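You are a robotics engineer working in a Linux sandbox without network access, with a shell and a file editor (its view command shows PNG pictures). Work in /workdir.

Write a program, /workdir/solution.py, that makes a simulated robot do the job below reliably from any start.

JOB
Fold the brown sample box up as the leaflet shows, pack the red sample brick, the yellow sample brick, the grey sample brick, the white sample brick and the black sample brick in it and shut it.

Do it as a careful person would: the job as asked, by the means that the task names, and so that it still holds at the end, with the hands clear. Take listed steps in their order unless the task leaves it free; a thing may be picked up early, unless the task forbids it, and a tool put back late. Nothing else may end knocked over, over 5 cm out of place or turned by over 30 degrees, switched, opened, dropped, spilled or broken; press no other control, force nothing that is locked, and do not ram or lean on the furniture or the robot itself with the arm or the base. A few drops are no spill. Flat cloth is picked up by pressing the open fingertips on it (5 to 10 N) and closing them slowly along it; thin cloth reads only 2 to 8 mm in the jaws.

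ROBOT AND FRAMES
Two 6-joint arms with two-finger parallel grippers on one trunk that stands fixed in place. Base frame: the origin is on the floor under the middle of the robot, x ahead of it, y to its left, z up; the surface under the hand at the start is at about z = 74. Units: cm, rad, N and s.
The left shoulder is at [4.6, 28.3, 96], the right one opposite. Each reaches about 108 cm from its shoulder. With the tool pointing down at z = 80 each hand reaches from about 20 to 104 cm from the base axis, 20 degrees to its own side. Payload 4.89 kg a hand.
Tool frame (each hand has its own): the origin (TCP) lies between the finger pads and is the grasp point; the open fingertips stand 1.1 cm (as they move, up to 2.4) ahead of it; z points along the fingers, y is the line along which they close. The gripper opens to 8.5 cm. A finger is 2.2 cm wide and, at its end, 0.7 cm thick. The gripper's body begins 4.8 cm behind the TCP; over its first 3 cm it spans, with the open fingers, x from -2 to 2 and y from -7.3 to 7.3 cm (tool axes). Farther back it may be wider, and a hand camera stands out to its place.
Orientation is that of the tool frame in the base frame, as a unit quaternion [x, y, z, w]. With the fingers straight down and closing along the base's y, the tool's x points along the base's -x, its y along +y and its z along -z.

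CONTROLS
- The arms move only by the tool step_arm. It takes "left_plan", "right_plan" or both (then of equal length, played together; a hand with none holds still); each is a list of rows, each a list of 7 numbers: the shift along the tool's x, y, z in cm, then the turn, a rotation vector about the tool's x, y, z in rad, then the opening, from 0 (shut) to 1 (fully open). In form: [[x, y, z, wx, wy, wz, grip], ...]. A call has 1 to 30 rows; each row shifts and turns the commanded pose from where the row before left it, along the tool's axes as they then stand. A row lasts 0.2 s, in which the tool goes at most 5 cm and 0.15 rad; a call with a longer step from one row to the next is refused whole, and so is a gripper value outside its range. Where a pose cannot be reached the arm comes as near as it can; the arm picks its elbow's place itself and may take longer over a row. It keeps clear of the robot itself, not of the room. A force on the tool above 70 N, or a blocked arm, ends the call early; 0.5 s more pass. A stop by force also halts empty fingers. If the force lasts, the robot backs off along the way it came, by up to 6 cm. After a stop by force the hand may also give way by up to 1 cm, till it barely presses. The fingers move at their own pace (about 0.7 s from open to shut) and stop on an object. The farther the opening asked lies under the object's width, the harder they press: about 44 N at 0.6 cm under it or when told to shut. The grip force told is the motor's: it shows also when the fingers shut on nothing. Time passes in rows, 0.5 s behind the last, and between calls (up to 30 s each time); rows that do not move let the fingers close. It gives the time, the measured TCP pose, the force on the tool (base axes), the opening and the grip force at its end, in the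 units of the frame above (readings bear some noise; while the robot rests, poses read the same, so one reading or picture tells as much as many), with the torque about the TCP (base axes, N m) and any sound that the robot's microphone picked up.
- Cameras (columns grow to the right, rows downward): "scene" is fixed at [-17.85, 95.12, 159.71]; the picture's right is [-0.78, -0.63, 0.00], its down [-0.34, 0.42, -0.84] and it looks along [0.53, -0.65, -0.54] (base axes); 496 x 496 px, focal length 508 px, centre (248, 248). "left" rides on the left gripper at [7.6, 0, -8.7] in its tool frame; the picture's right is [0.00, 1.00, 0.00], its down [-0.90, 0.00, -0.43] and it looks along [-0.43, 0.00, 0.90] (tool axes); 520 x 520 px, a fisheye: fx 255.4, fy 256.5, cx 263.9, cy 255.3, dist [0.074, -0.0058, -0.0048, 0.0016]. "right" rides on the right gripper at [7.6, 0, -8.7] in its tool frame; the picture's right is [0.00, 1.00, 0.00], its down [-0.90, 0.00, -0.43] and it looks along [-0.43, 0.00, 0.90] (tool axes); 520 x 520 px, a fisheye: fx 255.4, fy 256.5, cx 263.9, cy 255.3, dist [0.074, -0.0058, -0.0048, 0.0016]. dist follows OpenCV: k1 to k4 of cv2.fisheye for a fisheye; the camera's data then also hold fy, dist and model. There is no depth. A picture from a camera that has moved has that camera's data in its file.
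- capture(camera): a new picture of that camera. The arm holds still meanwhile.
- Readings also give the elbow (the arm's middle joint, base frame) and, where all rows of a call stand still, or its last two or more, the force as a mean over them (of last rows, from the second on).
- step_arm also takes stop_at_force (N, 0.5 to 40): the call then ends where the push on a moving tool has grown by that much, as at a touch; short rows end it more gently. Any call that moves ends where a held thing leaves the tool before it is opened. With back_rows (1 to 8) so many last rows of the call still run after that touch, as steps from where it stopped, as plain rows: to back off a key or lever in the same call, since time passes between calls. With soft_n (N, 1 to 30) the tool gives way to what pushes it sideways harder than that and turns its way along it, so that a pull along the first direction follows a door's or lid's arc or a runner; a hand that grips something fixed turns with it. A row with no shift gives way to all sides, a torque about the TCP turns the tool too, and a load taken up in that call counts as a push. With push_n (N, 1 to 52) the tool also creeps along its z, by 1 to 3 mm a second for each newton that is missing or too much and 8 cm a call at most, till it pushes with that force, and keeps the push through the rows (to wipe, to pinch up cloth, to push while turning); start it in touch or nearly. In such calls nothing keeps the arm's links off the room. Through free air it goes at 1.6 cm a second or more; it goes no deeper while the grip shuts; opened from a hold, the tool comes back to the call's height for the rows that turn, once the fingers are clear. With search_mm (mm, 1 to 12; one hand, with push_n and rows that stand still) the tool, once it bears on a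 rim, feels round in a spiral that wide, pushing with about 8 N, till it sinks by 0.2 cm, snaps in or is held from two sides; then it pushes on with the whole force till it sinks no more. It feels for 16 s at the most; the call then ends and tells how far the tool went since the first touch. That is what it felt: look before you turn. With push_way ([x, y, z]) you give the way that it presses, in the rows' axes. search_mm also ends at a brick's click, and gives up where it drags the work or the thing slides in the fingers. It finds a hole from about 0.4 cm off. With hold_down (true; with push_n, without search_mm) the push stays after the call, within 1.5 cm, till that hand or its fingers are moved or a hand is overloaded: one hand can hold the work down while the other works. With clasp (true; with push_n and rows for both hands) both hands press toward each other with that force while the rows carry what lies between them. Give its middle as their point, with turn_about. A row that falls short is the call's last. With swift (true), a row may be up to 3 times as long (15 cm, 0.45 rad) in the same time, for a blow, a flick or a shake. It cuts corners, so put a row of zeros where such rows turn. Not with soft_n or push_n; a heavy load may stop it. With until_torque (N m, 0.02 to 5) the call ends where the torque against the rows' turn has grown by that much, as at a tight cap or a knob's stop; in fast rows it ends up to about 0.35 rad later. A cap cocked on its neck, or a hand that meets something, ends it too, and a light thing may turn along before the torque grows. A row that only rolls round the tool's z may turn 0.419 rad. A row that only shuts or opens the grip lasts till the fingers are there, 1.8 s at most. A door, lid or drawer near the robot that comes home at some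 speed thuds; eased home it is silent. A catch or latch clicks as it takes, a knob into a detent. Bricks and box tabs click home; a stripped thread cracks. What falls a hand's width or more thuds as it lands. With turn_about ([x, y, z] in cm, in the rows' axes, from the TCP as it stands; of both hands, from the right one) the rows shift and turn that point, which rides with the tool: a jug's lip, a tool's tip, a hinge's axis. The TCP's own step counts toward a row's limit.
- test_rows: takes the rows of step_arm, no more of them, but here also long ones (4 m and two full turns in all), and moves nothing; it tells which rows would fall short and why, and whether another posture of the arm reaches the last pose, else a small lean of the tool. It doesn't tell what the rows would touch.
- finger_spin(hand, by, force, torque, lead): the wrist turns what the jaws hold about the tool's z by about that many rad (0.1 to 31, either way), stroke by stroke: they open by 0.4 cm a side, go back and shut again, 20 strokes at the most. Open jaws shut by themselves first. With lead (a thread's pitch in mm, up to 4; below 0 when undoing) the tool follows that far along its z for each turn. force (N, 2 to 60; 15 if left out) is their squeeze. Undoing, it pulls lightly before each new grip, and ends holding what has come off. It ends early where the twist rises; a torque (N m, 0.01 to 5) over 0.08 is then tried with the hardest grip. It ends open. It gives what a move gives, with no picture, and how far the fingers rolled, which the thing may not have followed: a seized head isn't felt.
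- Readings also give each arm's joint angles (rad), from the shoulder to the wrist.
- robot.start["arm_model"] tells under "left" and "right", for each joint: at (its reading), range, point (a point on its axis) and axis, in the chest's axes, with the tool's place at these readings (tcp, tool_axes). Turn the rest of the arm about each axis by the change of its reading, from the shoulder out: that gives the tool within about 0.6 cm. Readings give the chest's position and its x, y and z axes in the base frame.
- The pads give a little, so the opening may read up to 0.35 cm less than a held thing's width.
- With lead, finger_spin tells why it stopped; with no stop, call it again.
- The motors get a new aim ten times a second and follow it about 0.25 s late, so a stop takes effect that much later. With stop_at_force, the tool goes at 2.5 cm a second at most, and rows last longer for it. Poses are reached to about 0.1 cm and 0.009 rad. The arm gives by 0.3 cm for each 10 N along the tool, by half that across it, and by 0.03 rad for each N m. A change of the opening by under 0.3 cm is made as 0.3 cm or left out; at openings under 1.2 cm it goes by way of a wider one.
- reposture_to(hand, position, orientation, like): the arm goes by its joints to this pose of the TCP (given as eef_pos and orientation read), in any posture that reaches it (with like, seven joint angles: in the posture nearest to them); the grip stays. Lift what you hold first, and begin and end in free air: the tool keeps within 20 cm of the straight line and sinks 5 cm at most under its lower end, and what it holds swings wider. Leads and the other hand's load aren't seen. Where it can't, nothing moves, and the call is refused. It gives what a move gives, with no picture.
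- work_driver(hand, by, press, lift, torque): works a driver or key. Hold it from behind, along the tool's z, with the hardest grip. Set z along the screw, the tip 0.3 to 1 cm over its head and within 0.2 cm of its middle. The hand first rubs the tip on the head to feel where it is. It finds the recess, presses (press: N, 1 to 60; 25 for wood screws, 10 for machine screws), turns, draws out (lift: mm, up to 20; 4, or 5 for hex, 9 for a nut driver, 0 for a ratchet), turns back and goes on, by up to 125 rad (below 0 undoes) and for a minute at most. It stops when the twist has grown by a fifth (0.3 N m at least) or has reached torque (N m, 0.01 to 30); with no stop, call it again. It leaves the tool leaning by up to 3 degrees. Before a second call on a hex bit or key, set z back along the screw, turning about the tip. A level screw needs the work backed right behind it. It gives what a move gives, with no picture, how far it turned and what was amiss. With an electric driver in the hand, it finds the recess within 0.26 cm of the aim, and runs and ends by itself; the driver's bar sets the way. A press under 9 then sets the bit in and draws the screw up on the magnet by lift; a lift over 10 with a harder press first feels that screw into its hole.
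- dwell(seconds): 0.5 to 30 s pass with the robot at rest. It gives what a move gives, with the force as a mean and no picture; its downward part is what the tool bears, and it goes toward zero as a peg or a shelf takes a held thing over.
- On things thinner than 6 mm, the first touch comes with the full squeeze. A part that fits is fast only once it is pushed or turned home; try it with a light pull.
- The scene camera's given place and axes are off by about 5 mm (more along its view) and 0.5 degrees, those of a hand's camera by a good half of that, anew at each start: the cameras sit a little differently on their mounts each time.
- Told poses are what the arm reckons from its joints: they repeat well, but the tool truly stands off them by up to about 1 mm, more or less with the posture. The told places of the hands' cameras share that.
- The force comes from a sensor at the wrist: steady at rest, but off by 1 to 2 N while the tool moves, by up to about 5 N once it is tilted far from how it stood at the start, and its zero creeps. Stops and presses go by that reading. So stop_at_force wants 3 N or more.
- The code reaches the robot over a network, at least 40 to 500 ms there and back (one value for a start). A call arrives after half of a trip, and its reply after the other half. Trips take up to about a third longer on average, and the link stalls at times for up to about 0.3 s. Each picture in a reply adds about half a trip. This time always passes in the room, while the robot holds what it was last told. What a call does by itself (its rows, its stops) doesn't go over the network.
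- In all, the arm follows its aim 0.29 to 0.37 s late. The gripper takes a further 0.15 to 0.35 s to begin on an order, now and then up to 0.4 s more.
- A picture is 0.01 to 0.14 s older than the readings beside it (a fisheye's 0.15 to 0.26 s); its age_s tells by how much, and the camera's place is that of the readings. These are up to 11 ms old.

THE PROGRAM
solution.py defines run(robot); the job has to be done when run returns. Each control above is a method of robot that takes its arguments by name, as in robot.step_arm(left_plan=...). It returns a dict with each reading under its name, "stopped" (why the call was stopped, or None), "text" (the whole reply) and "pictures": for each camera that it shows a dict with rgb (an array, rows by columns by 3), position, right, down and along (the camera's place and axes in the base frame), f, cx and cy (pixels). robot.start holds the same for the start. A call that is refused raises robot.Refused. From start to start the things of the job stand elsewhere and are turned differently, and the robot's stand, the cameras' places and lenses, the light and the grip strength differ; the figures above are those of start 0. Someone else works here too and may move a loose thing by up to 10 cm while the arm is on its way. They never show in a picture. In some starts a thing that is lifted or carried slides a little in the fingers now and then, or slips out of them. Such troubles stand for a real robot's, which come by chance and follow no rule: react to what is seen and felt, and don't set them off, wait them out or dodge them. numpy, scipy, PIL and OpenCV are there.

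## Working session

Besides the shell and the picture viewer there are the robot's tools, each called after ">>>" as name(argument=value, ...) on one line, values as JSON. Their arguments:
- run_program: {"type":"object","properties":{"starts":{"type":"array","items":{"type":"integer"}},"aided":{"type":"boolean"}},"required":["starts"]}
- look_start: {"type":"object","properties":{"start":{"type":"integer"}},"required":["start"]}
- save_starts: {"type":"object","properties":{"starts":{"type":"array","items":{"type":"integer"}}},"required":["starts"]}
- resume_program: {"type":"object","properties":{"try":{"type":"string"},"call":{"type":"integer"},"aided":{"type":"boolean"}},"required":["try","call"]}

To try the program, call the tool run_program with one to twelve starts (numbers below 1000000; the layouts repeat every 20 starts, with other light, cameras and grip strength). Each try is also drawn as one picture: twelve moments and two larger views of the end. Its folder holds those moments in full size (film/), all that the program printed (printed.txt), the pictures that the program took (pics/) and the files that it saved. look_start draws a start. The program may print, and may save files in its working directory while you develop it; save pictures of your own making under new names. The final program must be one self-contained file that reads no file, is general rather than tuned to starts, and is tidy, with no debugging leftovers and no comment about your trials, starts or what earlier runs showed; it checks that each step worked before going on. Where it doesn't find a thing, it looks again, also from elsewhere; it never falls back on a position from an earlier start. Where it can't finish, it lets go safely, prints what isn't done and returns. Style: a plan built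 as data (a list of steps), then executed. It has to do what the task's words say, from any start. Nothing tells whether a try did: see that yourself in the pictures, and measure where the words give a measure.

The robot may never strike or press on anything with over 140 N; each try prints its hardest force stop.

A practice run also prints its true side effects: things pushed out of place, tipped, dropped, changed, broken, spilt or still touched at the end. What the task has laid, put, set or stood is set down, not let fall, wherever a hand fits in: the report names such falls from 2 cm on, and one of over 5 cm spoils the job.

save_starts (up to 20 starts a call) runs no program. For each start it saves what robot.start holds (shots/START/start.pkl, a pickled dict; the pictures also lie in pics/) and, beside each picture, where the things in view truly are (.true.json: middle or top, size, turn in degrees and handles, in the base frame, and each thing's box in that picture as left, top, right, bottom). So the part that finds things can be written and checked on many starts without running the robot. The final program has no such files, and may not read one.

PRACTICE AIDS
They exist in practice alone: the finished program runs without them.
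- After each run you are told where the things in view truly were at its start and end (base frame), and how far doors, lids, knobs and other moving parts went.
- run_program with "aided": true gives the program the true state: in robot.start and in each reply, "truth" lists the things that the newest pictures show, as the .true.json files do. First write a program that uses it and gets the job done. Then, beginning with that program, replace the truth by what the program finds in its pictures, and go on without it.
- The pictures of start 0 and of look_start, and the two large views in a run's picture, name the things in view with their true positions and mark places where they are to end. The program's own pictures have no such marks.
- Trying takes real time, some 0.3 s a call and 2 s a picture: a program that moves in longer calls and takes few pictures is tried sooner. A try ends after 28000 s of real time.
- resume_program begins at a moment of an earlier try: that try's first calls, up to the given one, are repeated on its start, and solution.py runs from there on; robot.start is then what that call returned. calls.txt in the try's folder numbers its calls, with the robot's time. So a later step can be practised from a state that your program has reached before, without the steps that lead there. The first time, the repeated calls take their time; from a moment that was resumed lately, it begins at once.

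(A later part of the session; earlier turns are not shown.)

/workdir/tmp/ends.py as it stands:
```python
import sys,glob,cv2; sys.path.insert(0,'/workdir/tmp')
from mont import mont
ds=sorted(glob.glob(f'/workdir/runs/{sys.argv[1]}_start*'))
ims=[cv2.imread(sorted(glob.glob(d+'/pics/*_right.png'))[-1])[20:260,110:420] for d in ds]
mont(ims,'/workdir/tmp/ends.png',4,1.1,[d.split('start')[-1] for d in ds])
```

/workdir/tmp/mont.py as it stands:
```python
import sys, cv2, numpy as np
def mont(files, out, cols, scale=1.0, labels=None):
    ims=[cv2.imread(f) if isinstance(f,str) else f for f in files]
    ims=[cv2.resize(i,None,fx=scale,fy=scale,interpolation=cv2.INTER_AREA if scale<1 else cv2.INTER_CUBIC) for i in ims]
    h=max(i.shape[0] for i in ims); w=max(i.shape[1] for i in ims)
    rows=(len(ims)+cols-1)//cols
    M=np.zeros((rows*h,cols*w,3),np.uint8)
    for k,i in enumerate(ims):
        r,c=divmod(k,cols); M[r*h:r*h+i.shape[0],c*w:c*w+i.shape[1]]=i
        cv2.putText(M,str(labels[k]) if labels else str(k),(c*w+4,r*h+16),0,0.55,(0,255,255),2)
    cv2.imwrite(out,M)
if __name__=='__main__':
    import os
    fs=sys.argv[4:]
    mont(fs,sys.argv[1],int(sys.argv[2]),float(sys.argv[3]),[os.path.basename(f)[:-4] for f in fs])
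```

>>> run_program(starts=[30000,30101,30204,30306,30408,30510,30612,30714,30816,30918])

```text
start 30000: the program ran to its end; ended at 1111 s after 575 calls; force stops 0; side effects: none; picture: runs/059_start30000/film.png
truly, at the start (base frame, cm): brown sample box middle [64.6, -2.3, 74.1], turned -115.0 degrees; red sample brick middle [38.3, -5.7, 74.9], turned 96.0 degrees; brown sample box inside top [64.8, -2.4, 74.3], turned -115.0 degrees; yellow sample brick middle [35.1, -16.7, 74.9], turned 54.0 degrees; grey sample brick middle [44.8, -42.2, 74.9], turned 22.0 degrees; white sample brick middle [47.4, 24.3, 74.9], turned 94.0 degrees; black sample brick middle [57.5, 26.2, 74.9], turned -180.0 degrees; leaflet middle [81.1, 35.6, 87.3], turned -97.0 degrees; brown sample box right back ear middle [68.3, -17.3, 74.1], turned to 0.0 degrees (shut 90.0, open 0.0); brown sample box right side middle [59.5, -13.2, 74.1], turned to 0.0 degrees (shut 90.0, open 0.0); brown sample box right lid wing middle [77.4, -20.5, 74.1], turned to 0.0 degrees (shut 90.0, open 0.0); brown sample box right front ear middle [50.5, -8.9, 74.1], turned to -0.0 degrees (shut 90.0, open 0.0); brown sample box left front ear middle [60.7, 12.8, 74.1], turned to -0.0 degrees (shut 90.0, open 0.0); brown sample box left side middle [69.8, 8.6, 74.1], turned to 0.0 degrees (shut 90.0, open 0.0); brown sample box back wall middle [73.5, -6.5, 74.1], turned to -0.0 degrees (shut 90.0, open 0.0); brown sample box lid middle [81.8, -10.4, 74.1], turned to 0.0 degrees (shut 90.0, open 0.0)
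truly, at the end (base frame, cm): brown sample box middle [47.0, -11.7, 74.1], turned -149.0 degrees; red sample brick middle [47.3, -12.1, 75.2], turned -59.0 degrees; brown sample box inside top [47.1, -11.9, 74.3], turned -149.0 degrees; yellow sample brick middle [44.7, -13.7, 75.2], turned -59.0 degrees; grey sample brick middle [42.1, -15.5, 75.2], turned -58.0 degrees; white sample brick middle [49.9, -10.6, 75.2], turned -59.0 degrees; black sample brick middle [52.9, -8.6, 75.2], turned -59.0 degrees; brown sample box right back ear middle [44.6, -21.4, 76.5], turned to 89.4 degrees (shut 90.0, open 0.0); brown sample box back wall middle [50.9, -18.2, 76.5], turned to 87.3 degrees (shut 90.0, open 0.0); brown sample box right lid wing middle [39.4, -16.8, 77.0], turned to 92.3 degrees (shut 90.0, open 0.0); brown sample box right side middle [38.7, -16.7, 76.5], turned to 89.2 degrees (shut 90.0, open 0.0); brown sample box lid middle [47.4, -12.4, 78.8], turned to 92.9 degrees (shut 90.0, open 0.0); brown sample box left back ear middle [56.6, -14.3, 76.4], turned to 89.5 degrees (shut 90.0, open 0.0)
truly, parts that move: brown sample box right back ear turns from 90 (shut) to 0 (open) degrees: 0 at the start, -16.8 to 158.3 on the way, 89.4 at the end; brown sample box right side turns from 90 (shut) to 0 (open) degrees: 0 at the start, 0 to 142.1 on the way, 89.2 at the end; brown sample box right lid wing turns from 90 (shut) to 0 (open) degrees: 0 at the start, -0.2 to 157.4 on the way, 92.3 at the end; brown sample box right front ear turns from 90 (shut) to 0 (open) degrees: -0 at the start, -16.8 to 165 on the way, 89.6 at the end; brown sample box left front ear turns from 90 (shut) to 0 (open) degrees: -0 at the start, -16.4 to 158.7 on the way,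 89.6 at the end; brown sample box left side turns from 90 (shut) to 0 (open) degrees: 0 at the start, 0 to 142 on the way, 91 at the end; brown sample box back wall turns from 90 (shut) to 0 (open) degrees: -0 at the start, -1.3 to 90.7 on the way, 87.3 at the end; brown sample box lid turns from 90 (shut) to 0 (open) degrees: 0 at the start, -2.9 to 92.9 on the way, 92.9 at the end
The box is folded, packed and shut.

start 30101: the program ran to its end; ended at 1164 s after 586 calls; force stops 0; side effects: none; picture: runs/059_start30101/film.png
truly, at the start (base frame, cm): brown sample box middle [50.2, 0.3, 74.1], turned 74.0 degrees; red sample brick middle [47.2, -30.5, 74.9], turned 172.0 degrees; brown sample box inside top [50.1, 0.4, 74.3], turned 74.0 degrees; yellow sample brick middle [75.4, -21.0, 74.9], turned -157.0 degrees; grey sample brick middle [67.0, -29.2, 74.9], turned -136.0 degrees; white sample brick middle [53.5, 31.6, 74.9], turned 75.0 degrees; black sample brick middle [63.3, 19.9, 74.9], turned 108.0 degrees; brown sample box right front ear middle [63.2, 9.0, 74.1], turned to -0.0 degrees (shut 90.0, open 0.0); brown sample box right side middle [53.6, 11.8, 74.1], turned to -0.0 degrees (shut 90.0, open 0.0); brown sample box left front ear middle [56.5, -14.0, 74.1], turned to -0.0 degrees (shut 90.0, open 0.0); brown sample box left side middle [46.9, -11.2, 74.1], turned to 0.0 degrees (shut 90.0, open 0.0); brown sample box right back ear middle [44.3, 14.5, 74.1], turned to 0.0 degrees (shut 90.0, open 0.0); leaflet middle [82.0, 45.7, 87.3], turned -99.0 degrees; brown sample box front wall middle [59.6, -2.4, 74.1], turned to -0.0 degrees (shut 90.0, open 0.0); brown sample box wall top middle [62.2, -3.2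, 74.1], turned to 0.0 degrees (shut 90.0, open 0.0); brown sample box inner wall middle [64.8, -3.9, 74.1], turned to 0.0 degrees (shut 90.0, open 0.0)
truly, at the end (base frame, cm): brown sample box middle [47.6, -11.1, 74.1], turned -148.0 degrees; red sample brick middle [48.2, -11.4, 75.2], turned -58.0 degrees; brown sample box inside top [47.7, -11.3, 74.3], turned -148.0 degrees; yellow sample brick middle [45.0, -13.2, 75.2], turned 122.0 degrees; grey sample brick middle [42.4, -14.8, 75.2], turned 122.0 degrees; white sample brick middle [50.7, -9.5, 75.2], turned -58.0 degrees; black sample brick middle [53.4, -8.0, 75.2], turned -58.0 degrees; brown sample box right back ear middle [45.4, -20.9, 76.5], turned to 89.5 degrees (shut 90.0, open 0.0); brown sample box right lid wing middle [40.0, -16.4, 77.0], turned to 90.7 degrees (shut 90.0, open 0.0); brown sample box back wall middle [51.6, -17.5, 76.5], turned to 87.3 degrees (shut 90.0, open 0.0); brown sample box right side middle [39.4, -16.2, 76.5], turned to 89.3 degrees (shut 90.0, open 0.0); brown sample box lid middle [48.0, -11.7, 78.8], turned to 93.2 degrees (shut 90.0, open 0.0); brown sample box left back ear middle [57.3, -13.4, 76.5], turned to 89.4 degrees (shut 90.0, open 0.0)
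truly, parts that move: brown sample box right front ear turns from 90 (shut) to 0 (open) degrees: -0 at the start, -14.5 to 159.3 on the way, 89.6 at the end; brown sample box right side turns from 90 (shut) to 0 (open) degrees: -0 at the start, -0 to 141.4 on the way, 89.3 at the end; brown sample box left front ear turns from 90 (shut) to 0 (open) degrees: -0 at the start, -20.4 to 161.6 on the way, 89.6 at the end; brown sample box left side turns from 90 (shut) to 0 (open) degrees: 0 at the start, 0 to 143.5 on the way, 89.8 at the end; brown sample box right back ear turns from 90 (shut) to 0 (open) degrees: 0 at the start, -14.5 to 158.2 on the way, 89.5 at the end; brown sample box front wall turns from 90 (shut) to 0 (open) degrees: -0 at the start, -0 to 90.5 on the way, 89.4 at the end; brown sample box wall top turns from 90 (shut) to 0 (open) degrees: 0 at the start, 0 to 98.1 on the way, 86.7 at the end; brown sample box inner wall turns from 90 (shut) to 0 (open) degrees: 0 at the start, 0 to 108.9 on the way, 92.4 at the end
The box is folded, packed and shut.

start 30204: the program ran to its end; ended at 1241 s after 580 calls; force stops 0; side effects: none; picture: runs/059_start30204/film.png
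truly, at the start (base frame, cm): brown sample box middle [57.4, 7.9, 74.1], turned -74.0 degrees; red sample brick middle [46.7, -15.2, 74.9], turned 107.0 degrees; brown sample box inside top [57.5, 7.9, 74.3], turned -74.0 degrees; yellow sample brick middle [31.9, -5.7, 74.9], turned -97.0 degrees; grey sample brick middle [27.4, -20.4, 74.9], turned 142.0 degrees; white sample brick middle [41.7, 27.0, 74.9], turned 38.0 degrees; black sample brick middle [28.8, 25.5, 74.9], turned 157.0 degrees; brown sample box left side middle [54.0, 19.4, 74.1], turned to 0.0 degrees (shut 90.0, open 0.0); brown sample box right side middle [60.7, -3.6, 74.1], turned to 0.0 degrees (shut 90.0, open 0.0); brown sample box right front ear middle [51.1, -6.4, 74.1], turned to -0.0 degrees (shut 90.0, open 0.0); brown sample box left back ear middle [63.3, 22.1, 74.1], turned to 0.0 degrees (shut 90.0, open 0.0); brown sample box left front ear middle [44.4, 16.6, 74.1], turned to -0.0 degrees (shut 90.0, open 0.0); brown sample box right back ear middle [70.0, -0.9, 74.1], turned to 0.0 degrees (shut 90.0, open 0.0); leaflet middle [76.9, 49.9, 87.3], turned -90.0 degrees; brown sample box left lid wing middle [72.8, 23.9, 74.1], turned to 0.0 degrees (shut 90.0, open 0.0); brown sample box back wall middle [66.7, 10.6, 74.1], turned to -0.0 degrees (shut 90.0, open 0.0)
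truly, at the end (base frame, cm): brown sample box middle [47.7, -11.1, 74.1], turned -149.0 degrees; red sample brick middle [47.8, -11.4, 75.2], turned -59.0 degrees; brown sample box inside top [47.7, -11.2, 74.3], turned -149.0 degrees; yellow sample brick middle [45.0, -13.0, 75.2], turned 121.0 degrees; grey sample brick middle [42.3, -14.5, 75.2], turned -58.0 degrees; white sample brick middle [50.5, -9.7, 75.2], turned -59.0 degrees; black sample brick middle [54.1, -7.6, 75.2], turned -58.0 degrees; brown sample box right back ear middle [45.4, -20.8, 76.5], turned to 89.5 degrees (shut 90.0, open 0.0); brown sample box right lid wing middle [40.0, -16.3, 77.0], turned to 88.5 degrees (shut 90.0, open 0.0); brown sample box back wall middle [51.6, -17.5, 76.5], turned to 87.3 degrees (shut 90.0, open 0.0); brown sample box right side middle [39.4, -16.1, 76.5], turned to 89.3 degrees (shut 90.0, open 0.0); brown sample box lid middle [48.0, -11.7, 78.8], turned to 93.3 degrees (shut 90.0, open 0.0); leaflet middle [76.9, 49.9, 87.3], turned -90.0 degrees; brown sample box left back ear middle [57.3, -13.5, 76.4], turned to 89.5 degrees (shut 90.0, open 0.0)
truly, parts that move: brown sample box left side turns from 90 (shut) to 0 (open) degrees: 0 at the start, 0 to 141.2 on the way, 91 at the end; brown sample box right side turns from 90 (shut) to 0 (open) degrees: 0 at the start, 0 to 143 on the way, 89.3 at the end; brown sample box right front ear turns from 90 (shut) to 0 (open) degrees: -0 at the start, -19 to 161.5 on the way, 89.6 at the end; brown sample box left back ear turns from 90 (shut) to 0 (open) degrees: 0 at the start, -13.9 to 161.7 on the way, 89.5 at the end; brown sample box left front ear turns from 90 (shut) to 0 (open) degrees: -0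 at the start, -14 to 163.2 on the way, 89.6 at the end; brown sample box right back ear turns from 90 (shut) to 0 (open) degrees: 0 at the start, -19 to 161.2 on the way, 89.5 at the end; brown sample box left lid wing turns from 90 (shut) to 0 (open) degrees: 0 at the start, 0 to 154.3 on the way, 91.1 at the end; brown sample box back wall turns from 90 (shut) to 0 (open) degrees: -0 at the start, -1.3 to 90.7 on the way, 87.3 at the end
The box is folded, packed and shut.

start 30306: the program ran to its end; ended at 1115 s after 610 calls; force stops 0; side effects: none; picture: runs/059_start30306/film.png
truly, at the start (base frame, cm): brown sample box middle [49.0, 3.1, 74.1], turned -99.0 degrees; red sample brick middle [59.7, -25.5, 74.9], turned 83.0 degrees; brown sample box inside top [49.1, 3.0, 74.3], turned -99.0 degrees; yellow sample brick middle [53.2, -17.8, 74.9], turned -74.0 degrees; grey sample brick middle [36.9, -17.5, 74.9], turned 119.0 degrees; white sample brick middle [37.1, 22.0, 74.9], turned -161.0 degrees; black sample brick middle [59.4, 33.7, 74.9], turned 100.0 degrees; brown sample box right lid wing middle [66.4, -10.7, 74.1], turned to 0.0 degrees (shut 90.0, open 0.0); brown sample box right back ear middle [56.8, -10.2, 74.1], turned to 0.0 degrees (shut 90.0, open 0.0); leaflet middle [86.2, 41.4, 87.3], turned -86.0 degrees; brown sample box left lid wing middle [69.7, 11.0, 74.1], turned to 0.0 degrees (shut 90.0, open 0.0); brown sample box left back ear middle [60.4, 13.5, 74.1], turned to 0.0 degrees (shut 90.0, open 0.0); brown sample box right side middle [47.2, -8.8, 74.1], turned to 0.0 degrees (shut 90.0, open 0.0); brown sample box left side middle [50.8, 15.0, 74.1], turned to 0.0 degrees (shut 90.0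, open 0.0); brown sample box lid middle [67.8, 0.2, 74.1], turned to 0.0 degrees (shut 90.0, open 0.0); brown sample box back wall middle [58.6, 1.6, 74.1], turned to -0.0 degrees (shut 90.0, open 0.0)
truly, at the end (base frame, cm): brown sample box middle [47.4, -11.1, 74.1], turned -149.0 degrees; red sample brick middle [47.4, -11.4, 75.2], turned -59.0 degrees; brown sample box inside top [47.4, -11.2, 74.3], turned -149.0 degrees; yellow sample brick middle [44.8, -13.1, 75.2], turned 121.0 degrees; grey sample brick middle [42.0, -14.8, 75.2], turned -59.0 degrees; white sample brick middle [50.3, -9.9, 75.2], turned 121.0 degrees; black sample brick middle [52.9, -8.2, 75.2], turned -59.0 degrees; brown sample box right back ear middle [45.0, -20.8, 76.5], turned to 89.4 degrees (shut 90.0, open 0.0); brown sample box right lid wing middle [39.6, -16.2, 77.0], turned to 87.6 degrees (shut 90.0, open 0.0); brown sample box back wall middle [51.2, -17.6, 76.5], turned to 87.3 degrees (shut 90.0, open 0.0); brown sample box right side middle [39.0, -16.1, 76.5], turned to 89.2 degrees (shut 90.0, open 0.0); brown sample box lid middle [47.7, -11.7, 78.8], turned to 92.9 degrees (shut 90.0, open 0.0); brown sample box left back ear middle [57.0, -13.6, 76.5], turned to 89.4 degrees (shut 90.0, open 0.0)
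truly, parts that move: brown sample box right lid wing turns from 90 (shut) to 0 (open) degrees: 0 at the start, -0.9 to 151.8 on the way, 87.6 at the end; brown sample box right back ear turns from 90 (shut) to 0 (open) degrees: 0 at the start, -16.9 to 159.1 on the way, 89.4 at the end; brown sample box left lid wing turns from 90 (shut) to 0 (open) degrees: 0 at the start, 0 to 152.3 on the way, 87.7 at the end; brown sample box left back ear turns from 90 (shut) to 0 (open) degrees: 0 at the start, -14.3 to 159.6 on the way, 89.4 at the end; brown sample box right side turns from 90 (shut) to 0 (open) degrees: 0 at the start, 0 to 142.2 on the way, 89.2 at the end; brown sample box left side turns from 90 (shut) to 0 (open) degrees: 0 at the start, 0 to 141.4 on the way, 89.6 at the end; brown sample box lid turns from 90 (shut) to 0 (open) degrees: 0 at the start, -3.5 to 92.9 on the way, 92.9 at the end; brown sample box back wall turns from 90 (shut) to 0 (open) degrees: -0 at the start, -1.3 to 90.7 on the way, 87.3 at the end
Could not fold the right wing in: the right wing stands at 84 degrees.
The box is folded, packed and shut.

start 30408: the program ran to its end; ended at 1089 s after 590 calls; force stops 0; side effects: none; picture: runs/059_start30408/film.png
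truly, at the start (base frame, cm): brown sample box middle [50.3, -0.4, 74.1], turned -102.0 degrees; red sample brick middle [44.3, -20.0, 74.9], turned 126.0 degrees; brown sample box inside top [50.5, -0.4, 74.3], turned -102.0 degrees; yellow sample brick middle [79.9, -13.1, 74.9], turned 69.0 degrees; grey sample brick middle [61.0, -23.4, 74.9], turned 19.0 degrees; white sample brick middle [43.1, 32.6, 74.9], turned 14.0 degrees; black sample brick middle [58.1, 28.9, 74.9], turned 168.0 degrees; leaflet middle [83.1, 46.9, 87.3], turned -91.0 degrees; brown sample box right back ear middle [57.4, -14.1, 74.1], turned to 0.0 degrees (shut 90.0, open 0.0); brown sample box right lid wing middle [67.0, -15.0, 74.1], turned to 0.0 degrees (shut 90.0, open 0.0); brown sample box right side middle [47.9, -12.1, 74.1], turned to 0.0 degrees (shut 90.0, open 0.0); brown sample box left back ear middle [62.2, 9.4, 74.1], turned to 0.0 degrees (shut 90.0, open 0.0); brown sample box back wall middle [59.9, -2.3, 74.1], turned to -0.0 degrees (shut 90.0, open 0.0); brown sample box left lid wing middle [71.4, 6.5, 74.1], turned to 0.0 degrees (shut 90.0, open 0.0); brown sample box left side middle [52.7, 11.4, 74.1], turned to 0.0 degrees (shut 90.0, open 0.0); brown sample box lid middle [68.9, -4.2, 74.1], turned to 0.0 degrees (shut 90.0, open 0.0)
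truly, at the end (base frame, cm): brown sample box middle [47.4, -11.3, 74.1], turned -149.0 degrees; red sample brick middle [47.7, -11.6, 75.2], turned -60.0 degrees; brown sample box inside top [47.5, -11.5, 74.3], turned -149.0 degrees; yellow sample brick middle [45.0, -13.2, 75.2], turned -59.0 degrees; grey sample brick middle [42.3, -14.9, 75.2], turned -59.0 degrees; white sample brick middle [50.3, -10.0, 75.2], turned -60.0 degrees; black sample brick middle [53.4, -8.2, 75.2], turned -59.0 degrees; brown sample box right back ear middle [45.0, -21.0, 76.5], turned to 89.4 degrees (shut 90.0, open 0.0); brown sample box right lid wing middle [39.7, -16.4, 77.1], turned to 89.4 degrees (shut 90.0, open 0.0); brown sample box back wall middle [51.3, -17.8, 76.5], turned to 87.6 degrees (shut 90.0, open 0.0); brown sample box right side middle [39.1, -16.3, 76.5], turned to 89.2 degrees (shut 90.0, open 0.0); brown sample box lid middle [47.8, -11.9, 78.8], turned to 92.4 degrees (shut 90.0, open 0.0); brown sample box left back ear middle [57.1, -13.8, 76.5], turned to 89.5 degrees (shut 90.0, open 0.0)
truly, parts that move: brown sample box right back ear turns from 90 (shut) to 0 (open) degrees: 0 at the start, -20.7 to 157.8 on the way, 89.4 at the end; brown sample box right lid wing turns from 90 (shut) to 0 (open) degrees: 0 at the start, -0.7 to 152 on the way, 89.4 at the end; brown sample box right side turns from 90 (shut) to 0 (open) degrees: 0 at the start, 0 to 143.6 on the way, 89.2 at the end; brown sample box left back ear turns from 90 (shut) to 0 (open) degrees: 0 at the start, -12.9 to 158 on the way, 89.5 at the end; brown sample box back wall turns from 90 (shut) to 0 (open) degrees: -0 at the start, -1.3 to 90.6 on the way, 87.6 at the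 end; brown sample box left lid wing turns from 90 (shut) to 0 (open) degrees: 0 at the start, -0.2 to 155.3 on the way, 91.6 at the end; brown sample box left side turns from 90 (shut) to 0 (open) degrees: 0 at the start, 0 to 140.7 on the way, 89.7 at the end; brown sample box lid turns from 90 (shut) to 0 (open) degrees: 0 at the start, -2.8 to 92.4 on the way, 92.4 at the end
The box is folded, packed and shut.

start 30510: the program ran to its end; ended at 1150 s after 637 calls; force stops 0; side effects: none; picture: runs/059_start30510/film.png
truly, at the start (base frame, cm): brown sample box middle [64.4, 5.8, 74.1], turned -148.0 degrees; red sample brick middle [39.5, 0.7, 74.9], turned 144.0 degrees; brown sample box inside top [64.5, 5.6, 74.3], turned -148.0 degrees; yellow sample brick middle [39.1, -19.5, 74.9], turned 30.0 degrees; grey sample brick middle [59.9, -19.8, 74.9], turned 165.0 degrees; white sample brick middle [39.1, 29.9, 74.9], turned -151.0 degrees; black sample brick middle [37.5, 17.8, 74.9], turned -72.0 degrees; brown sample box right lid wing middle [65.3, -16.4, 74.1], turned to 0.0 degrees (shut 90.0, open 0.0); brown sample box right back ear middle [59.3, -8.8, 74.1], turned to 0.0 degrees (shut 90.0, open 0.0); brown sample box lid flap middle [79.1, -17.8, 74.1], turned to 0.0 degrees (shut 90.0, open 0.0); brown sample box lid middle [74.4, -10.3, 74.1], turned to 0.0 degrees (shut 90.0, open 0.0); brown sample box inner wall middle [56.4, 18.6, 74.1], turned to 0.0 degrees (shut 90.0, open 0.0); brown sample box back wall middle [69.5, -2.5, 74.1], turned to -0.0 degrees (shut 90.0, open 0.0); leaflet middle [81.4, 47.5, 87.3], turned -91.0 degrees; brown sample box wall top middle [57.8, 16.4, 74.1], turned to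 -0.0 degrees (shut 90.0, open 0.0); brown sample box left front ear middle [69.3, 20.6, 74.1], turned to -0.0 degrees (shut 90.0, open 0.0)
truly, at the end (base frame, cm): brown sample box middle [47.5, -11.5, 74.1], turned -148.0 degrees; red sample brick middle [47.9, -11.8, 75.2], turned -58.0 degrees; brown sample box inside top [47.6, -11.7, 74.3], turned -148.0 degrees; yellow sample brick middle [45.2, -13.6, 75.2], turned -58.0 degrees; grey sample brick middle [42.6, -15.2, 75.2], turned -58.0 degrees; white sample brick middle [50.6, -10.2, 75.2], turned 122.0 degrees; black sample brick middle [53.2, -8.4, 75.2], turned 122.0 degrees; brown sample box right back ear middle [45.3, -21.3, 76.5], turned to 89.4 degrees (shut 90.0, open 0.0); brown sample box right lid wing middle [39.9, -16.8, 77.0], turned to 88.7 degrees (shut 90.0, open 0.0); brown sample box back wall middle [51.5, -17.9, 76.5], turned to 87.3 degrees (shut 90.0, open 0.0); brown sample box right side middle [39.3, -16.6, 76.5], turned to 89.2 degrees (shut 90.0, open 0.0); brown sample box lid middle [47.9, -12.1, 78.8], turned to 93.0 degrees (shut 90.0, open 0.0); brown sample box left back ear middle [57.2, -13.8, 76.5], turned to 89.4 degrees (shut 90.0, open 0.0)
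truly, parts that move: brown sample box right lid wing turns from 90 (shut) to 0 (open) degrees: 0 at the start, -1 to 150.7 on the way, 88.7 at the end; brown sample box right back ear turns from 90 (shut) to 0 (open) degrees: 0 at the start, -11.9 to 157.6 on the way, 89.4 at the end; brown sample box lid flap turns from 90 (shut) to 0 (open) degrees: 0 at the start, 0 to 114.1 on the way, 86.6 at the end; brown sample box lid turns from 90 (shut) to 0 (open) degrees: 0 at the start, -2.7 to 93 on the way, 93 at the end; brown sample box inner wall turns from 90 (shut) to 0 (open) degrees: 0 at the start, 0 to 109 on the way, 91.2 at the end; brown sample box back wall turns from 90 (shut) to 0 (open) degrees: -0 at the start, -1.3 to 90.6 on the way, 87.3 at the end; brown sample box wall top turns from 90 (shut) to 0 (open) degrees: -0 at the start, -0 to 98.2 on the way, 87.9 at the end; brown sample box left front ear turns from 90 (shut) to 0 (open) degrees: -0 at the start, -13.5 to 160.5 on the way, 89.6 at the end
Could not fold one side wall up: the red brick slipped out.
Could not pack the black brick: the black brick slipped out.
The box is folded, packed and shut.

start 30612: the program ran to its end; ended at 1120 s after 568 calls; force stops 0; side effects: none; picture: runs/059_start30612/film.png
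truly, at the start (base frame, cm): brown sample box middle [42.9, 0.2, 74.1], turned -124.0 degrees; red sample brick middle [52.0, -29.0, 74.9], turned -162.0 degrees; brown sample box inside top [43.1, 0.1, 74.3], turned -124.0 degrees; yellow sample brick middle [31.2, -19.2, 74.9], turned 66.0 degrees; grey sample brick middle [62.2, -32.8, 74.9], turned 155.0 degrees; white sample brick middle [39.4, 27.1, 74.9], turned -169.0 degrees; black sample brick middle [59.7, 29.3, 74.9], turned -108.0 degrees; brown sample box left side middle [49.7, 10.1, 74.1], turned to 0.0 degrees (shut 90.0, open 0.0); brown sample box left front ear middle [41.5, 15.7, 74.1], turned to -0.0 degrees (shut 90.0, open 0.0); brown sample box left back ear middle [57.7, 4.6, 74.1], turned to 0.0 degrees (shut 90.0, open 0.0); brown sample box right lid wing middle [52.6, -19.8, 74.1], turned to 0.0 degrees (shut 90.0, open 0.0); brown sample box front wall middle [34.9, 5.7, 74.1], turned to -0.0 degrees (shut 90.0, open 0.0); leaflet middle [77.3, 39.2, 87.3], turned -89.0 degrees; brown sample box wall top middle [32.7, 7.2, 74.1], turned to -0.0 degrees (shut 90.0, open 0.0); brown sample box inner wall middle [30.5, 8.7, 74.1], turned to 0.0 degrees (shut 90.0, open 0.0); brown sample box lid flap middle [65.9, -15.6, 74.1], turned to 0.0 degrees (shut 90.0, open 0.0)
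truly, at the end (base frame, cm): brown sample box middle [47.2, -11.3, 74.1], turned -148.0 degrees; red sample brick middle [47.4, -11.6, 75.2], turned 122.0 degrees; brown sample box inside top [47.3, -11.4, 74.3], turned -148.0 degrees; yellow sample brick middle [44.8, -13.2, 75.2], turned -58.0 degrees; grey sample brick middle [41.8, -15.3, 75.2], turned -58.0 degrees; white sample brick middle [50.0, -10.1, 75.2], turned 122.0 degrees; black sample brick middle [52.7, -8.2, 75.2], turned 122.0 degrees; brown sample box right back ear middle [44.9, -21.0, 76.5], turned to 89.4 degrees (shut 90.0, open 0.0); brown sample box right lid wing middle [39.6, -16.5, 77.0], turned to 90.2 degrees (shut 90.0, open 0.0); brown sample box back wall middle [51.1, -17.7, 76.5], turned to 87.3 degrees (shut 90.0, open 0.0); brown sample box right side middle [38.9, -16.4, 76.5], turned to 89.2 degrees (shut 90.0, open 0.0); brown sample box lid middle [47.5, -11.9, 78.8], turned to 92.9 degrees (shut 90.0, open 0.0); leaflet middle [77.3, 39.2, 87.3], turned -89.0 degrees; brown sample box left back ear middle [56.9, -13.6, 76.5], turned to 89.4 degrees (shut 90.0, open 0.0)
truly, parts that move: brown sample box left side turns from 90 (shut) to 0 (open) degrees: 0 at the start, 0 to 142.3 on the way, 89.7 at the end; brown sample box left front ear turns from 90 (shut) to 0 (open) degrees: -0 at the start, -17.4 to 160.3 on the way, 89.6 at the end; brown sample box left back ear turns from 90 (shut) to 0 (open) degrees: 0 at the start, -17.3 to 159.9 on the way, 89.4 at the end; brown sample box right lid wing turns from 90 (shut) to 0 (open) degrees: 0 at the start, -0.8 to 153.3 on the way, 90.2 at the end; brown sample box front wall turns from 90 (shut) to 0 (open) degrees: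 -0 at the start, -0 to 90.6 on the way, 89.4 at the end; brown sample box wall top turns from 90 (shut) to 0 (open) degrees: -0 at the start, -0 to 98 on the way, 87.9 at the end; brown sample box inner wall turns from 90 (shut) to 0 (open) degrees: 0 at the start, 0 to 108.3 on the way, 91.2 at the end; brown sample box lid flap turns from 90 (shut) to 0 (open) degrees: 0 at the start, 0 to 115.2 on the way, 86.7 at the end
Could not pack the white brick: the white brick slipped out.
The box is folded, packed and shut.

start 30714: the program ran to its end; ended at 1219 s after 651 calls; force stops 0; side effects: none; picture: runs/059_start30714/film.png
truly, at the start (base frame, cm): brown sample box middle [61.2, -20.3, 74.1], turned 12.0 degrees; red sample brick middle [47.8, -38.0, 74.9], turned 155.0 degrees; brown sample box inside top [61.2, -20.1, 74.3], turned 12.0 degrees; yellow sample brick middle [67.9, -45.9, 74.9], turned 12.0 degrees; grey sample brick middle [42.3, -25.3, 74.9], turned 2.0 degrees; white sample brick middle [60.5, 24.8, 74.9], turned 48.0 degrees; black sample brick middle [49.7, 19.4, 74.9], turned -36.0 degrees; brown sample box right lid wing middle [68.0, 0.8, 74.1], turned to 0.0 degrees (shut 90.0, open 0.0); brown sample box lid flap middle [55.5, 6.9, 74.1], turned to 0.0 degrees (shut 90.0, open 0.0); brown sample box lid middle [57.3, -1.7, 74.1], turned to 0.0 degrees (shut 90.0, open 0.0); leaflet middle [83.9, 18.6, 87.3], turned -77.0 degrees; brown sample box right back ear middle [71.0, -8.3, 74.1], turned to 0.0 degrees (shut 90.0, open 0.0); brown sample box back wall middle [59.2, -10.7, 74.1], turned to -0.0 degrees (shut 90.0, open 0.0); brown sample box left lid wing middle [46.5, -3.6, 74.1], turned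 to 0.0 degrees (shut 90.0, open 0.0); brown sample box left back ear middle [47.5, -13.3, 74.1], turned to 0.0 degrees (shut 90.0, open 0.0); brown sample box right side middle [73.0, -17.9, 74.1], turned to 0.0 degrees (shut 90.0, open 0.0)
truly, at the end (base frame, cm): brown sample box middle [50.7, -11.3, 74.1], turned -148.0 degrees; red sample brick middle [50.7, -11.6, 75.2], turned -58.0 degrees; brown sample box inside top [50.7, -11.5, 74.3], turned -148.0 degrees; yellow sample brick middle [48.2, -13.3, 75.2], turned -58.0 degrees; grey sample brick middle [45.5, -15.0, 75.2], turned -58.0 degrees; white sample brick middle [53.5, -10.2, 75.2], turned -58.0 degrees; black sample brick middle [56.3, -8.3, 75.2], turned 122.0 degrees; brown sample box right back ear middle [48.4, -21.0, 76.5], turned to 89.4 degrees (shut 90.0, open 0.0); brown sample box right lid wing middle [43.0, -16.5, 77.0], turned to 88.9 degrees (shut 90.0, open 0.0); brown sample box right side middle [42.4, -16.4, 76.5], turned to 89.3 degrees (shut 90.0, open 0.0); brown sample box back wall middle [54.6, -17.7, 76.5], turned to 87.3 degrees (shut 90.0, open 0.0); brown sample box lid middle [51.0, -11.9, 78.7], turned to 93.5 degrees (shut 90.0, open 0.0)
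truly, parts that move: brown sample box right lid wing turns from 90 (shut) to 0 (open) degrees: 0 at the start, -0.8 to 150.5 on the way, 88.9 at the end; brown sample box lid flap turns from 90 (shut) to 0 (open) degrees: 0 at the start, 0 to 113.2 on the way, 86.2 at the end; brown sample box lid turns from 90 (shut) to 0 (open) degrees: 0 at the start, -4.1 to 93.5 on the way, 93.5 at the end; brown sample box right back ear turns from 90 (shut) to 0 (open) degrees: 0 at the start, -14.9 to 162.4 on the way, 89.4 at the end; brown sample box back wall turns from 90 (shut) to 0 (open) degrees: -0 at the start, -1.2 to 90.7 on the way, 87.3 at the end; brown sample box left lid wing turns from 90 (shut) to 0 (open) degrees: 0 at the start, 0 to 152.7 on the way, 89.1 at the end; brown sample box left back ear turns from 90 (shut) to 0 (open) degrees: 0 at the start, -11 to 160.6 on the way, 89.4 at the end; brown sample box right side turns from 90 (shut) to 0 (open) degrees: 0 at the start, 0 to 141.7 on the way, 89.3 at the end
Could not pack the yellow brick: the yellow brick slipped out.
Could not pack the black brick: the black brick slipped out.
Could not pack the black brick: the black brick slipped out.
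The box is folded, packed and shut.

start 30816: the program ran to its end; ended at 1188 s after 576 calls; force stops 0; side effects: none; picture: runs/059_start30816/film.png
truly, at the start (base frame, cm): brown sample box middle [56.0, -5.7, 74.1], turned -114.0 degrees; red sample brick middle [65.9, -30.9, 74.9], turned -68.0 degrees; brown sample box inside top [56.1, -5.7, 74.3], turned -114.0 degrees; yellow sample brick middle [76.7, -35.6, 74.9], turned -92.0 degrees; grey sample brick middle [56.5, -37.0, 74.9], turned -27.0 degrees; white sample brick middle [46.1, 18.0, 74.9], turned -21.0 degrees; black sample brick middle [64.6, 10.6, 74.9], turned 148.0 degrees; brown sample box left front ear middle [51.7, 9.3, 74.1], turned to -0.0 degrees (shut 90.0, open 0.0); brown sample box right lid wing middle [69.2, -23.5, 74.1], turned to 0.0 degrees (shut 90.0, open 0.0); brown sample box left side middle [60.8, 5.3, 74.1], turned to 0.0 degrees (shut 90.0, open 0.0); brown sample box right back ear middle [60.0, -20.6, 74.1], turned to 0.0 degrees (shut 90.0, open 0.0); brown sample box front wall middle [47.0, -1.7, 74.1], turned to -0.0 degrees (shut 90.0, open 0.0); brown sample box wall top middle [44.6, -0.6, 74.1], turned to -0.0 degrees (shut 90.0, open 0.0); brown sample box inner wall middle [42.2, 0.4, 74.1], turned to 0.0 degrees (shut 90.0, open 0.0); brown sample box left back ear middle [69.7, 1.3, 74.1], turned to 0.0 degrees (shut 90.0, open 0.0); brown sample box right side middle [51.1, -16.7, 74.1], turned to 0.0 degrees (shut 90.0, open 0.0)
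truly, at the end (base frame, cm): brown sample box middle [50.5, -11.4, 74.1], turned -149.0 degrees; red sample brick middle [50.9, -11.8, 75.2], turned 121.0 degrees; brown sample box inside top [50.6, -11.6, 74.3], turned -149.0 degrees; yellow sample brick middle [48.2, -13.3, 75.2], turned 121.0 degrees; grey sample brick middle [45.5, -15.0, 75.2], turned 120.0 degrees; white sample brick middle [53.6, -9.9, 75.2], turned 120.0 degrees; black sample brick middle [56.5, -8.3, 75.2], turned -59.0 degrees; brown sample box right back ear middle [48.1, -21.1, 76.5], turned to 89.4 degrees (shut 90.0, open 0.0); brown sample box right lid wing middle [42.8, -16.5, 77.0], turned to 89.4 degrees (shut 90.0, open 0.0); brown sample box right side middle [42.2, -16.4, 76.5], turned to 89.2 degrees (shut 90.0, open 0.0); brown sample box back wall middle [54.4, -17.9, 76.5], turned to 87.5 degrees (shut 90.0, open 0.0); brown sample box lid middle [50.9, -12.0, 78.8], turned to 93.0 degrees (shut 90.0, open 0.0)
truly, parts that move: brown sample box left front ear turns from 90 (shut) to 0 (open) degrees: -0 at the start, -16.2 to 157.7 on the way, 89.6 at the end; brown sample box right lid wing turns from 90 (shut) to 0 (open) degrees: 0 at the start, -0.8 to 151.2 on the way, 89.4 at the end; brown sample box left side turns from 90 (shut) to 0 (open) degrees: 0 at the start, 0 to 141.9 on the way, 89.9 at the end; brown sample box right back ear turns from 90 (shut) to 0 (open) degrees: 0 at the start, -14 to 158.6 on the way, 89.4 at the end; brown sample box front wall turns from 90 (shut) to 0 (open) degrees: -0 at the start, -0 to 90.6 on the way, 89.4 at the end; brown sample box wall top turns from 90 (shut) to 0 (open) degrees: -0 at the start, -0 to 98 on the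 way, 86.6 at the end; brown sample box inner wall turns from 90 (shut) to 0 (open) degrees: 0 at the start, 0 to 108.9 on the way, 92.6 at the end; brown sample box left back ear turns from 90 (shut) to 0 (open) degrees: 0 at the start, -16.2 to 159.8 on the way, 89.5 at the end
The box is folded, packed and shut.

start 30918: the program ran to its end; ended at 1135 s after 625 calls; force stops 0; side effects: none; picture: runs/059_start30918/film.png
truly, at the start (base frame, cm): brown sample box middle [62.2, -3.4, 74.1], turned 74.0 degrees; red sample brick middle [61.8, -36.0, 74.9], turned 67.0 degrees; brown sample box inside top [62.0, -3.3, 74.3], turned 74.0 degrees; yellow sample brick middle [33.6, -27.9, 74.9], turned 109.0 degrees; grey sample brick middle [51.9, -31.3, 74.9], turned -5.0 degrees; white sample brick middle [50.7, 17.3, 74.9], turned -93.0 degrees; black sample brick middle [38.7, 23.4, 74.9], turned 4.0 degrees; brown sample box right back ear middle [56.2, 10.9, 74.1], turned to 0.0 degrees (shut 90.0, open 0.0); brown sample box right side middle [65.6, 8.2, 74.1], turned to 0.0 degrees (shut 90.0, open 0.0); brown sample box left side middle [58.8, -14.9, 74.1], turned to 0.0 degrees (shut 90.0, open 0.0); brown sample box left back ear middle [49.5, -12.1, 74.1], turned to 0.0 degrees (shut 90.0, open 0.0); brown sample box left front ear middle [68.4, -17.7, 74.1], turned to -0.0 degrees (shut 90.0, open 0.0); brown sample box right lid wing middle [46.8, 12.6, 74.1], turned to 0.0 degrees (shut 90.0, open 0.0); brown sample box right front ear middle [75.2, 5.3, 74.1], turned to -0.0 degrees (shut 90.0, open 0.0); brown sample box back wall middle [52.8, -0.6, 74.1], turned to -0.0 degrees (shut 90.0, open 0.0); leaflet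 middle [79.0, 38.5, 87.3], turned -94.0 degrees
truly, at the end (base frame, cm): brown sample box middle [47.6, -11.3, 74.1], turned -148.0 degrees; red sample brick middle [47.8, -11.5, 75.2], turned -58.0 degrees; brown sample box inside top [47.6, -11.5, 74.3], turned -148.0 degrees; yellow sample brick middle [45.3, -13.1, 75.2], turned -58.0 degrees; grey sample brick middle [42.4, -15.0, 75.2], turned 123.0 degrees; white sample brick middle [50.6, -9.7, 75.2], turned 122.0 degrees; black sample brick middle [53.2, -8.2, 75.2], turned -58.0 degrees; brown sample box right back ear middle [45.4, -21.1, 76.5], turned to 89.4 degrees (shut 90.0, open 0.0); brown sample box right lid wing middle [39.9, -16.6, 77.0], turned to 88.7 degrees (shut 90.0, open 0.0); brown sample box back wall middle [51.5, -17.7, 76.5], turned to 87.3 degrees (shut 90.0, open 0.0); brown sample box right side middle [39.3, -16.5, 76.5], turned to 89.3 degrees (shut 90.0, open 0.0); brown sample box lid middle [47.9, -11.9, 78.8], turned to 93.0 degrees (shut 90.0, open 0.0); leaflet middle [79.0, 38.5, 87.3], turned -94.0 degrees; brown sample box left back ear middle [57.3, -13.6, 76.5], turned to 89.4 degrees (shut 90.0, open 0.0)
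truly, parts that move: brown sample box right back ear turns from 90 (shut) to 0 (open) degrees: 0 at the start, -23 to 159.4 on the way, 89.4 at the end; brown sample box right side turns from 90 (shut) to 0 (open) degrees: 0 at the start, 0 to 144.4 on the way, 89.3 at the end; brown sample box left side turns from 90 (shut) to 0 (open) degrees: 0 at the start, 0 to 142.7 on the way, 89.9 at the end; brown sample box left back ear turns from 90 (shut) to 0 (open) degrees: 0 at the start, -18.4 to 160.4 on the way, 89.4 at the end; brown sample box left front ear turns from 90 (shut) to 0 (open) degrees: -0 at the start, -18.4 to 161.7 on the way, 89.6 at the end; brown sample box right lid wing turns from 90 (shut) to 0 (open) degrees: 0 at the start, -0.7 to 150.4 on the way, 88.7 at the end; brown sample box right front ear turns from 90 (shut) to 0 (open) degrees: -0 at the start, -23 to 157.3 on the way, 89.6 at the end; brown sample box back wall turns from 90 (shut) to 0 (open) degrees: -0 at the start, -1.3 to 90.7 on the way, 87.3 at the end
Could not pack the grey brick: the grey brick slipped out.
The box is folded, packed and shut.
```

```bash
cd /workdir && python3 tmp/ends.py 059; md5sum solution.py runs/059_start30000/solution.py runs/058_start20002/solution.py; grep -nE "open\(|pickle|truth|imwrite|np\.save|import os|import sys" solution.py; echo "--- comments"; grep -n '#' solution.py; echo "--- retries"; grep -h '^Could not' runs/05[89]_*/printed.txt | sed 's/.*: //' | sort | uniq -c; grep -l 'slipped' runs/05[89]_*/printed.txt | wc -l; python3 -m pyflakes solution.py 2>&1 | head
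```

```text
f21e398f8a85af1184e57111d2a67d3b  solution.py
f21e398f8a85af1184e57111d2a67d3b  runs/059_start30000/solution.py
f21e398f8a85af1184e57111d2a67d3b  runs/058_start20002/solution.py
--- comments
33:# ---------------------------------------------------------------------------------- geometry
97:# ------------------------------------------------------------------------ the box and the bricks
170:# ------------------------------------------------------------------------------------ seeing
172:# Hues are log(red / green) and log(blue / green), less those of the table as the same camera sees it.
477:# ------------------------------------------------------------------------------------ moving
885:# ------------------------------------------------------------------------------------ skills
886:# Each skill takes the hands, real or rehearsing, and works in the box's frame. A flip of 1 or -1
887:# chooses between the two ways round in which the jaws can stand.
1326:# ------------------------------------------------------------- rehearsals of whole stages, for planning
1389:# ----------------------------------------------------------------------------------- the job
1412:    # ---- looking
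1505:    # ---- holding
1550:    # ---- making room
1657:    # ---- the tray
1750:    # ---- packing
1806:    # ---- the lid
--- retries
      4 the black brick slipped out.
      1 the fingers landed on something at the yellow brick.
      1 the fingers missed the red brick.
      2 the fingers missed the yellow brick.
      1 the grey brick slipped out.
      1 the red brick slipped out.
      1 the right wing stands at 84 degrees.
      1 the white brick slipped out.
      1 the yellow brick slipped out.
5
python3.13: No module named pyflakes
```

View /workdir/tmp/ends.png

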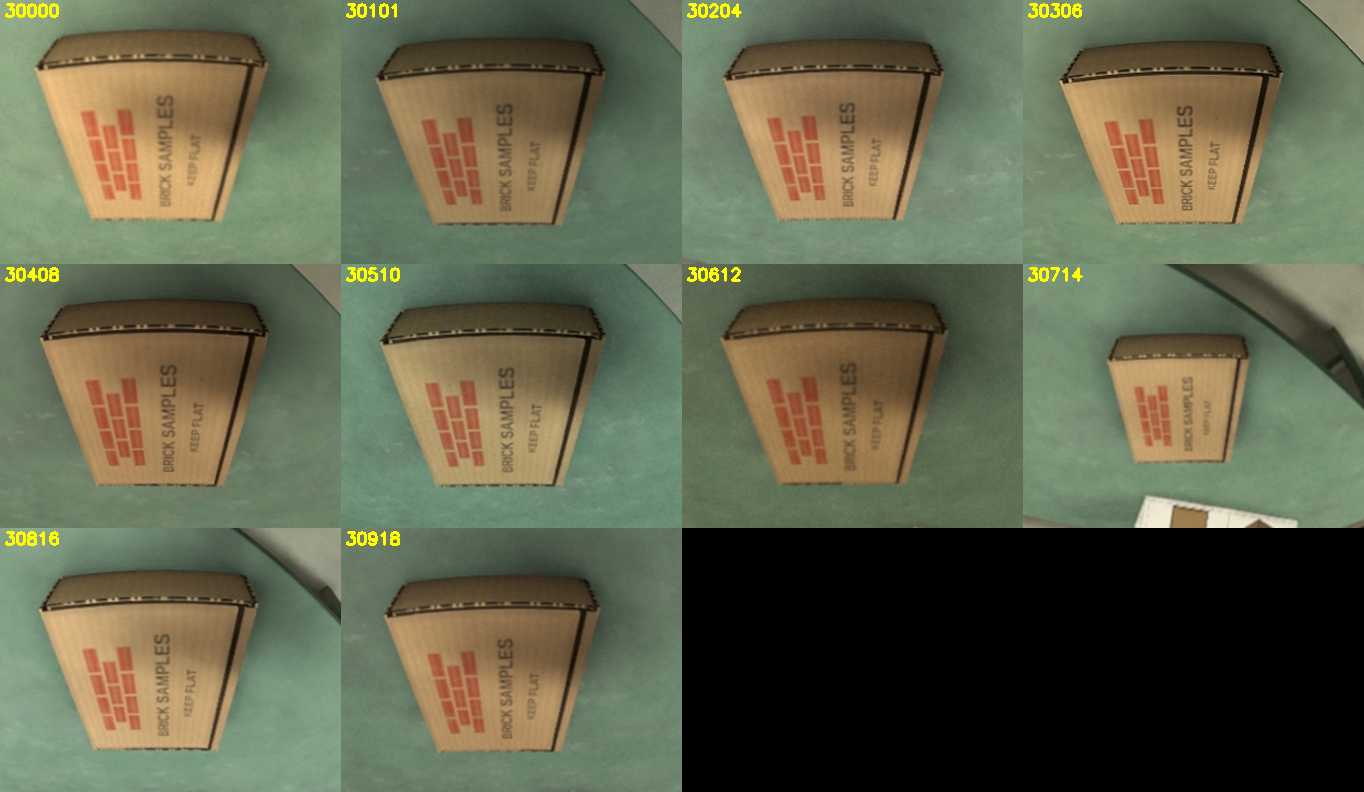

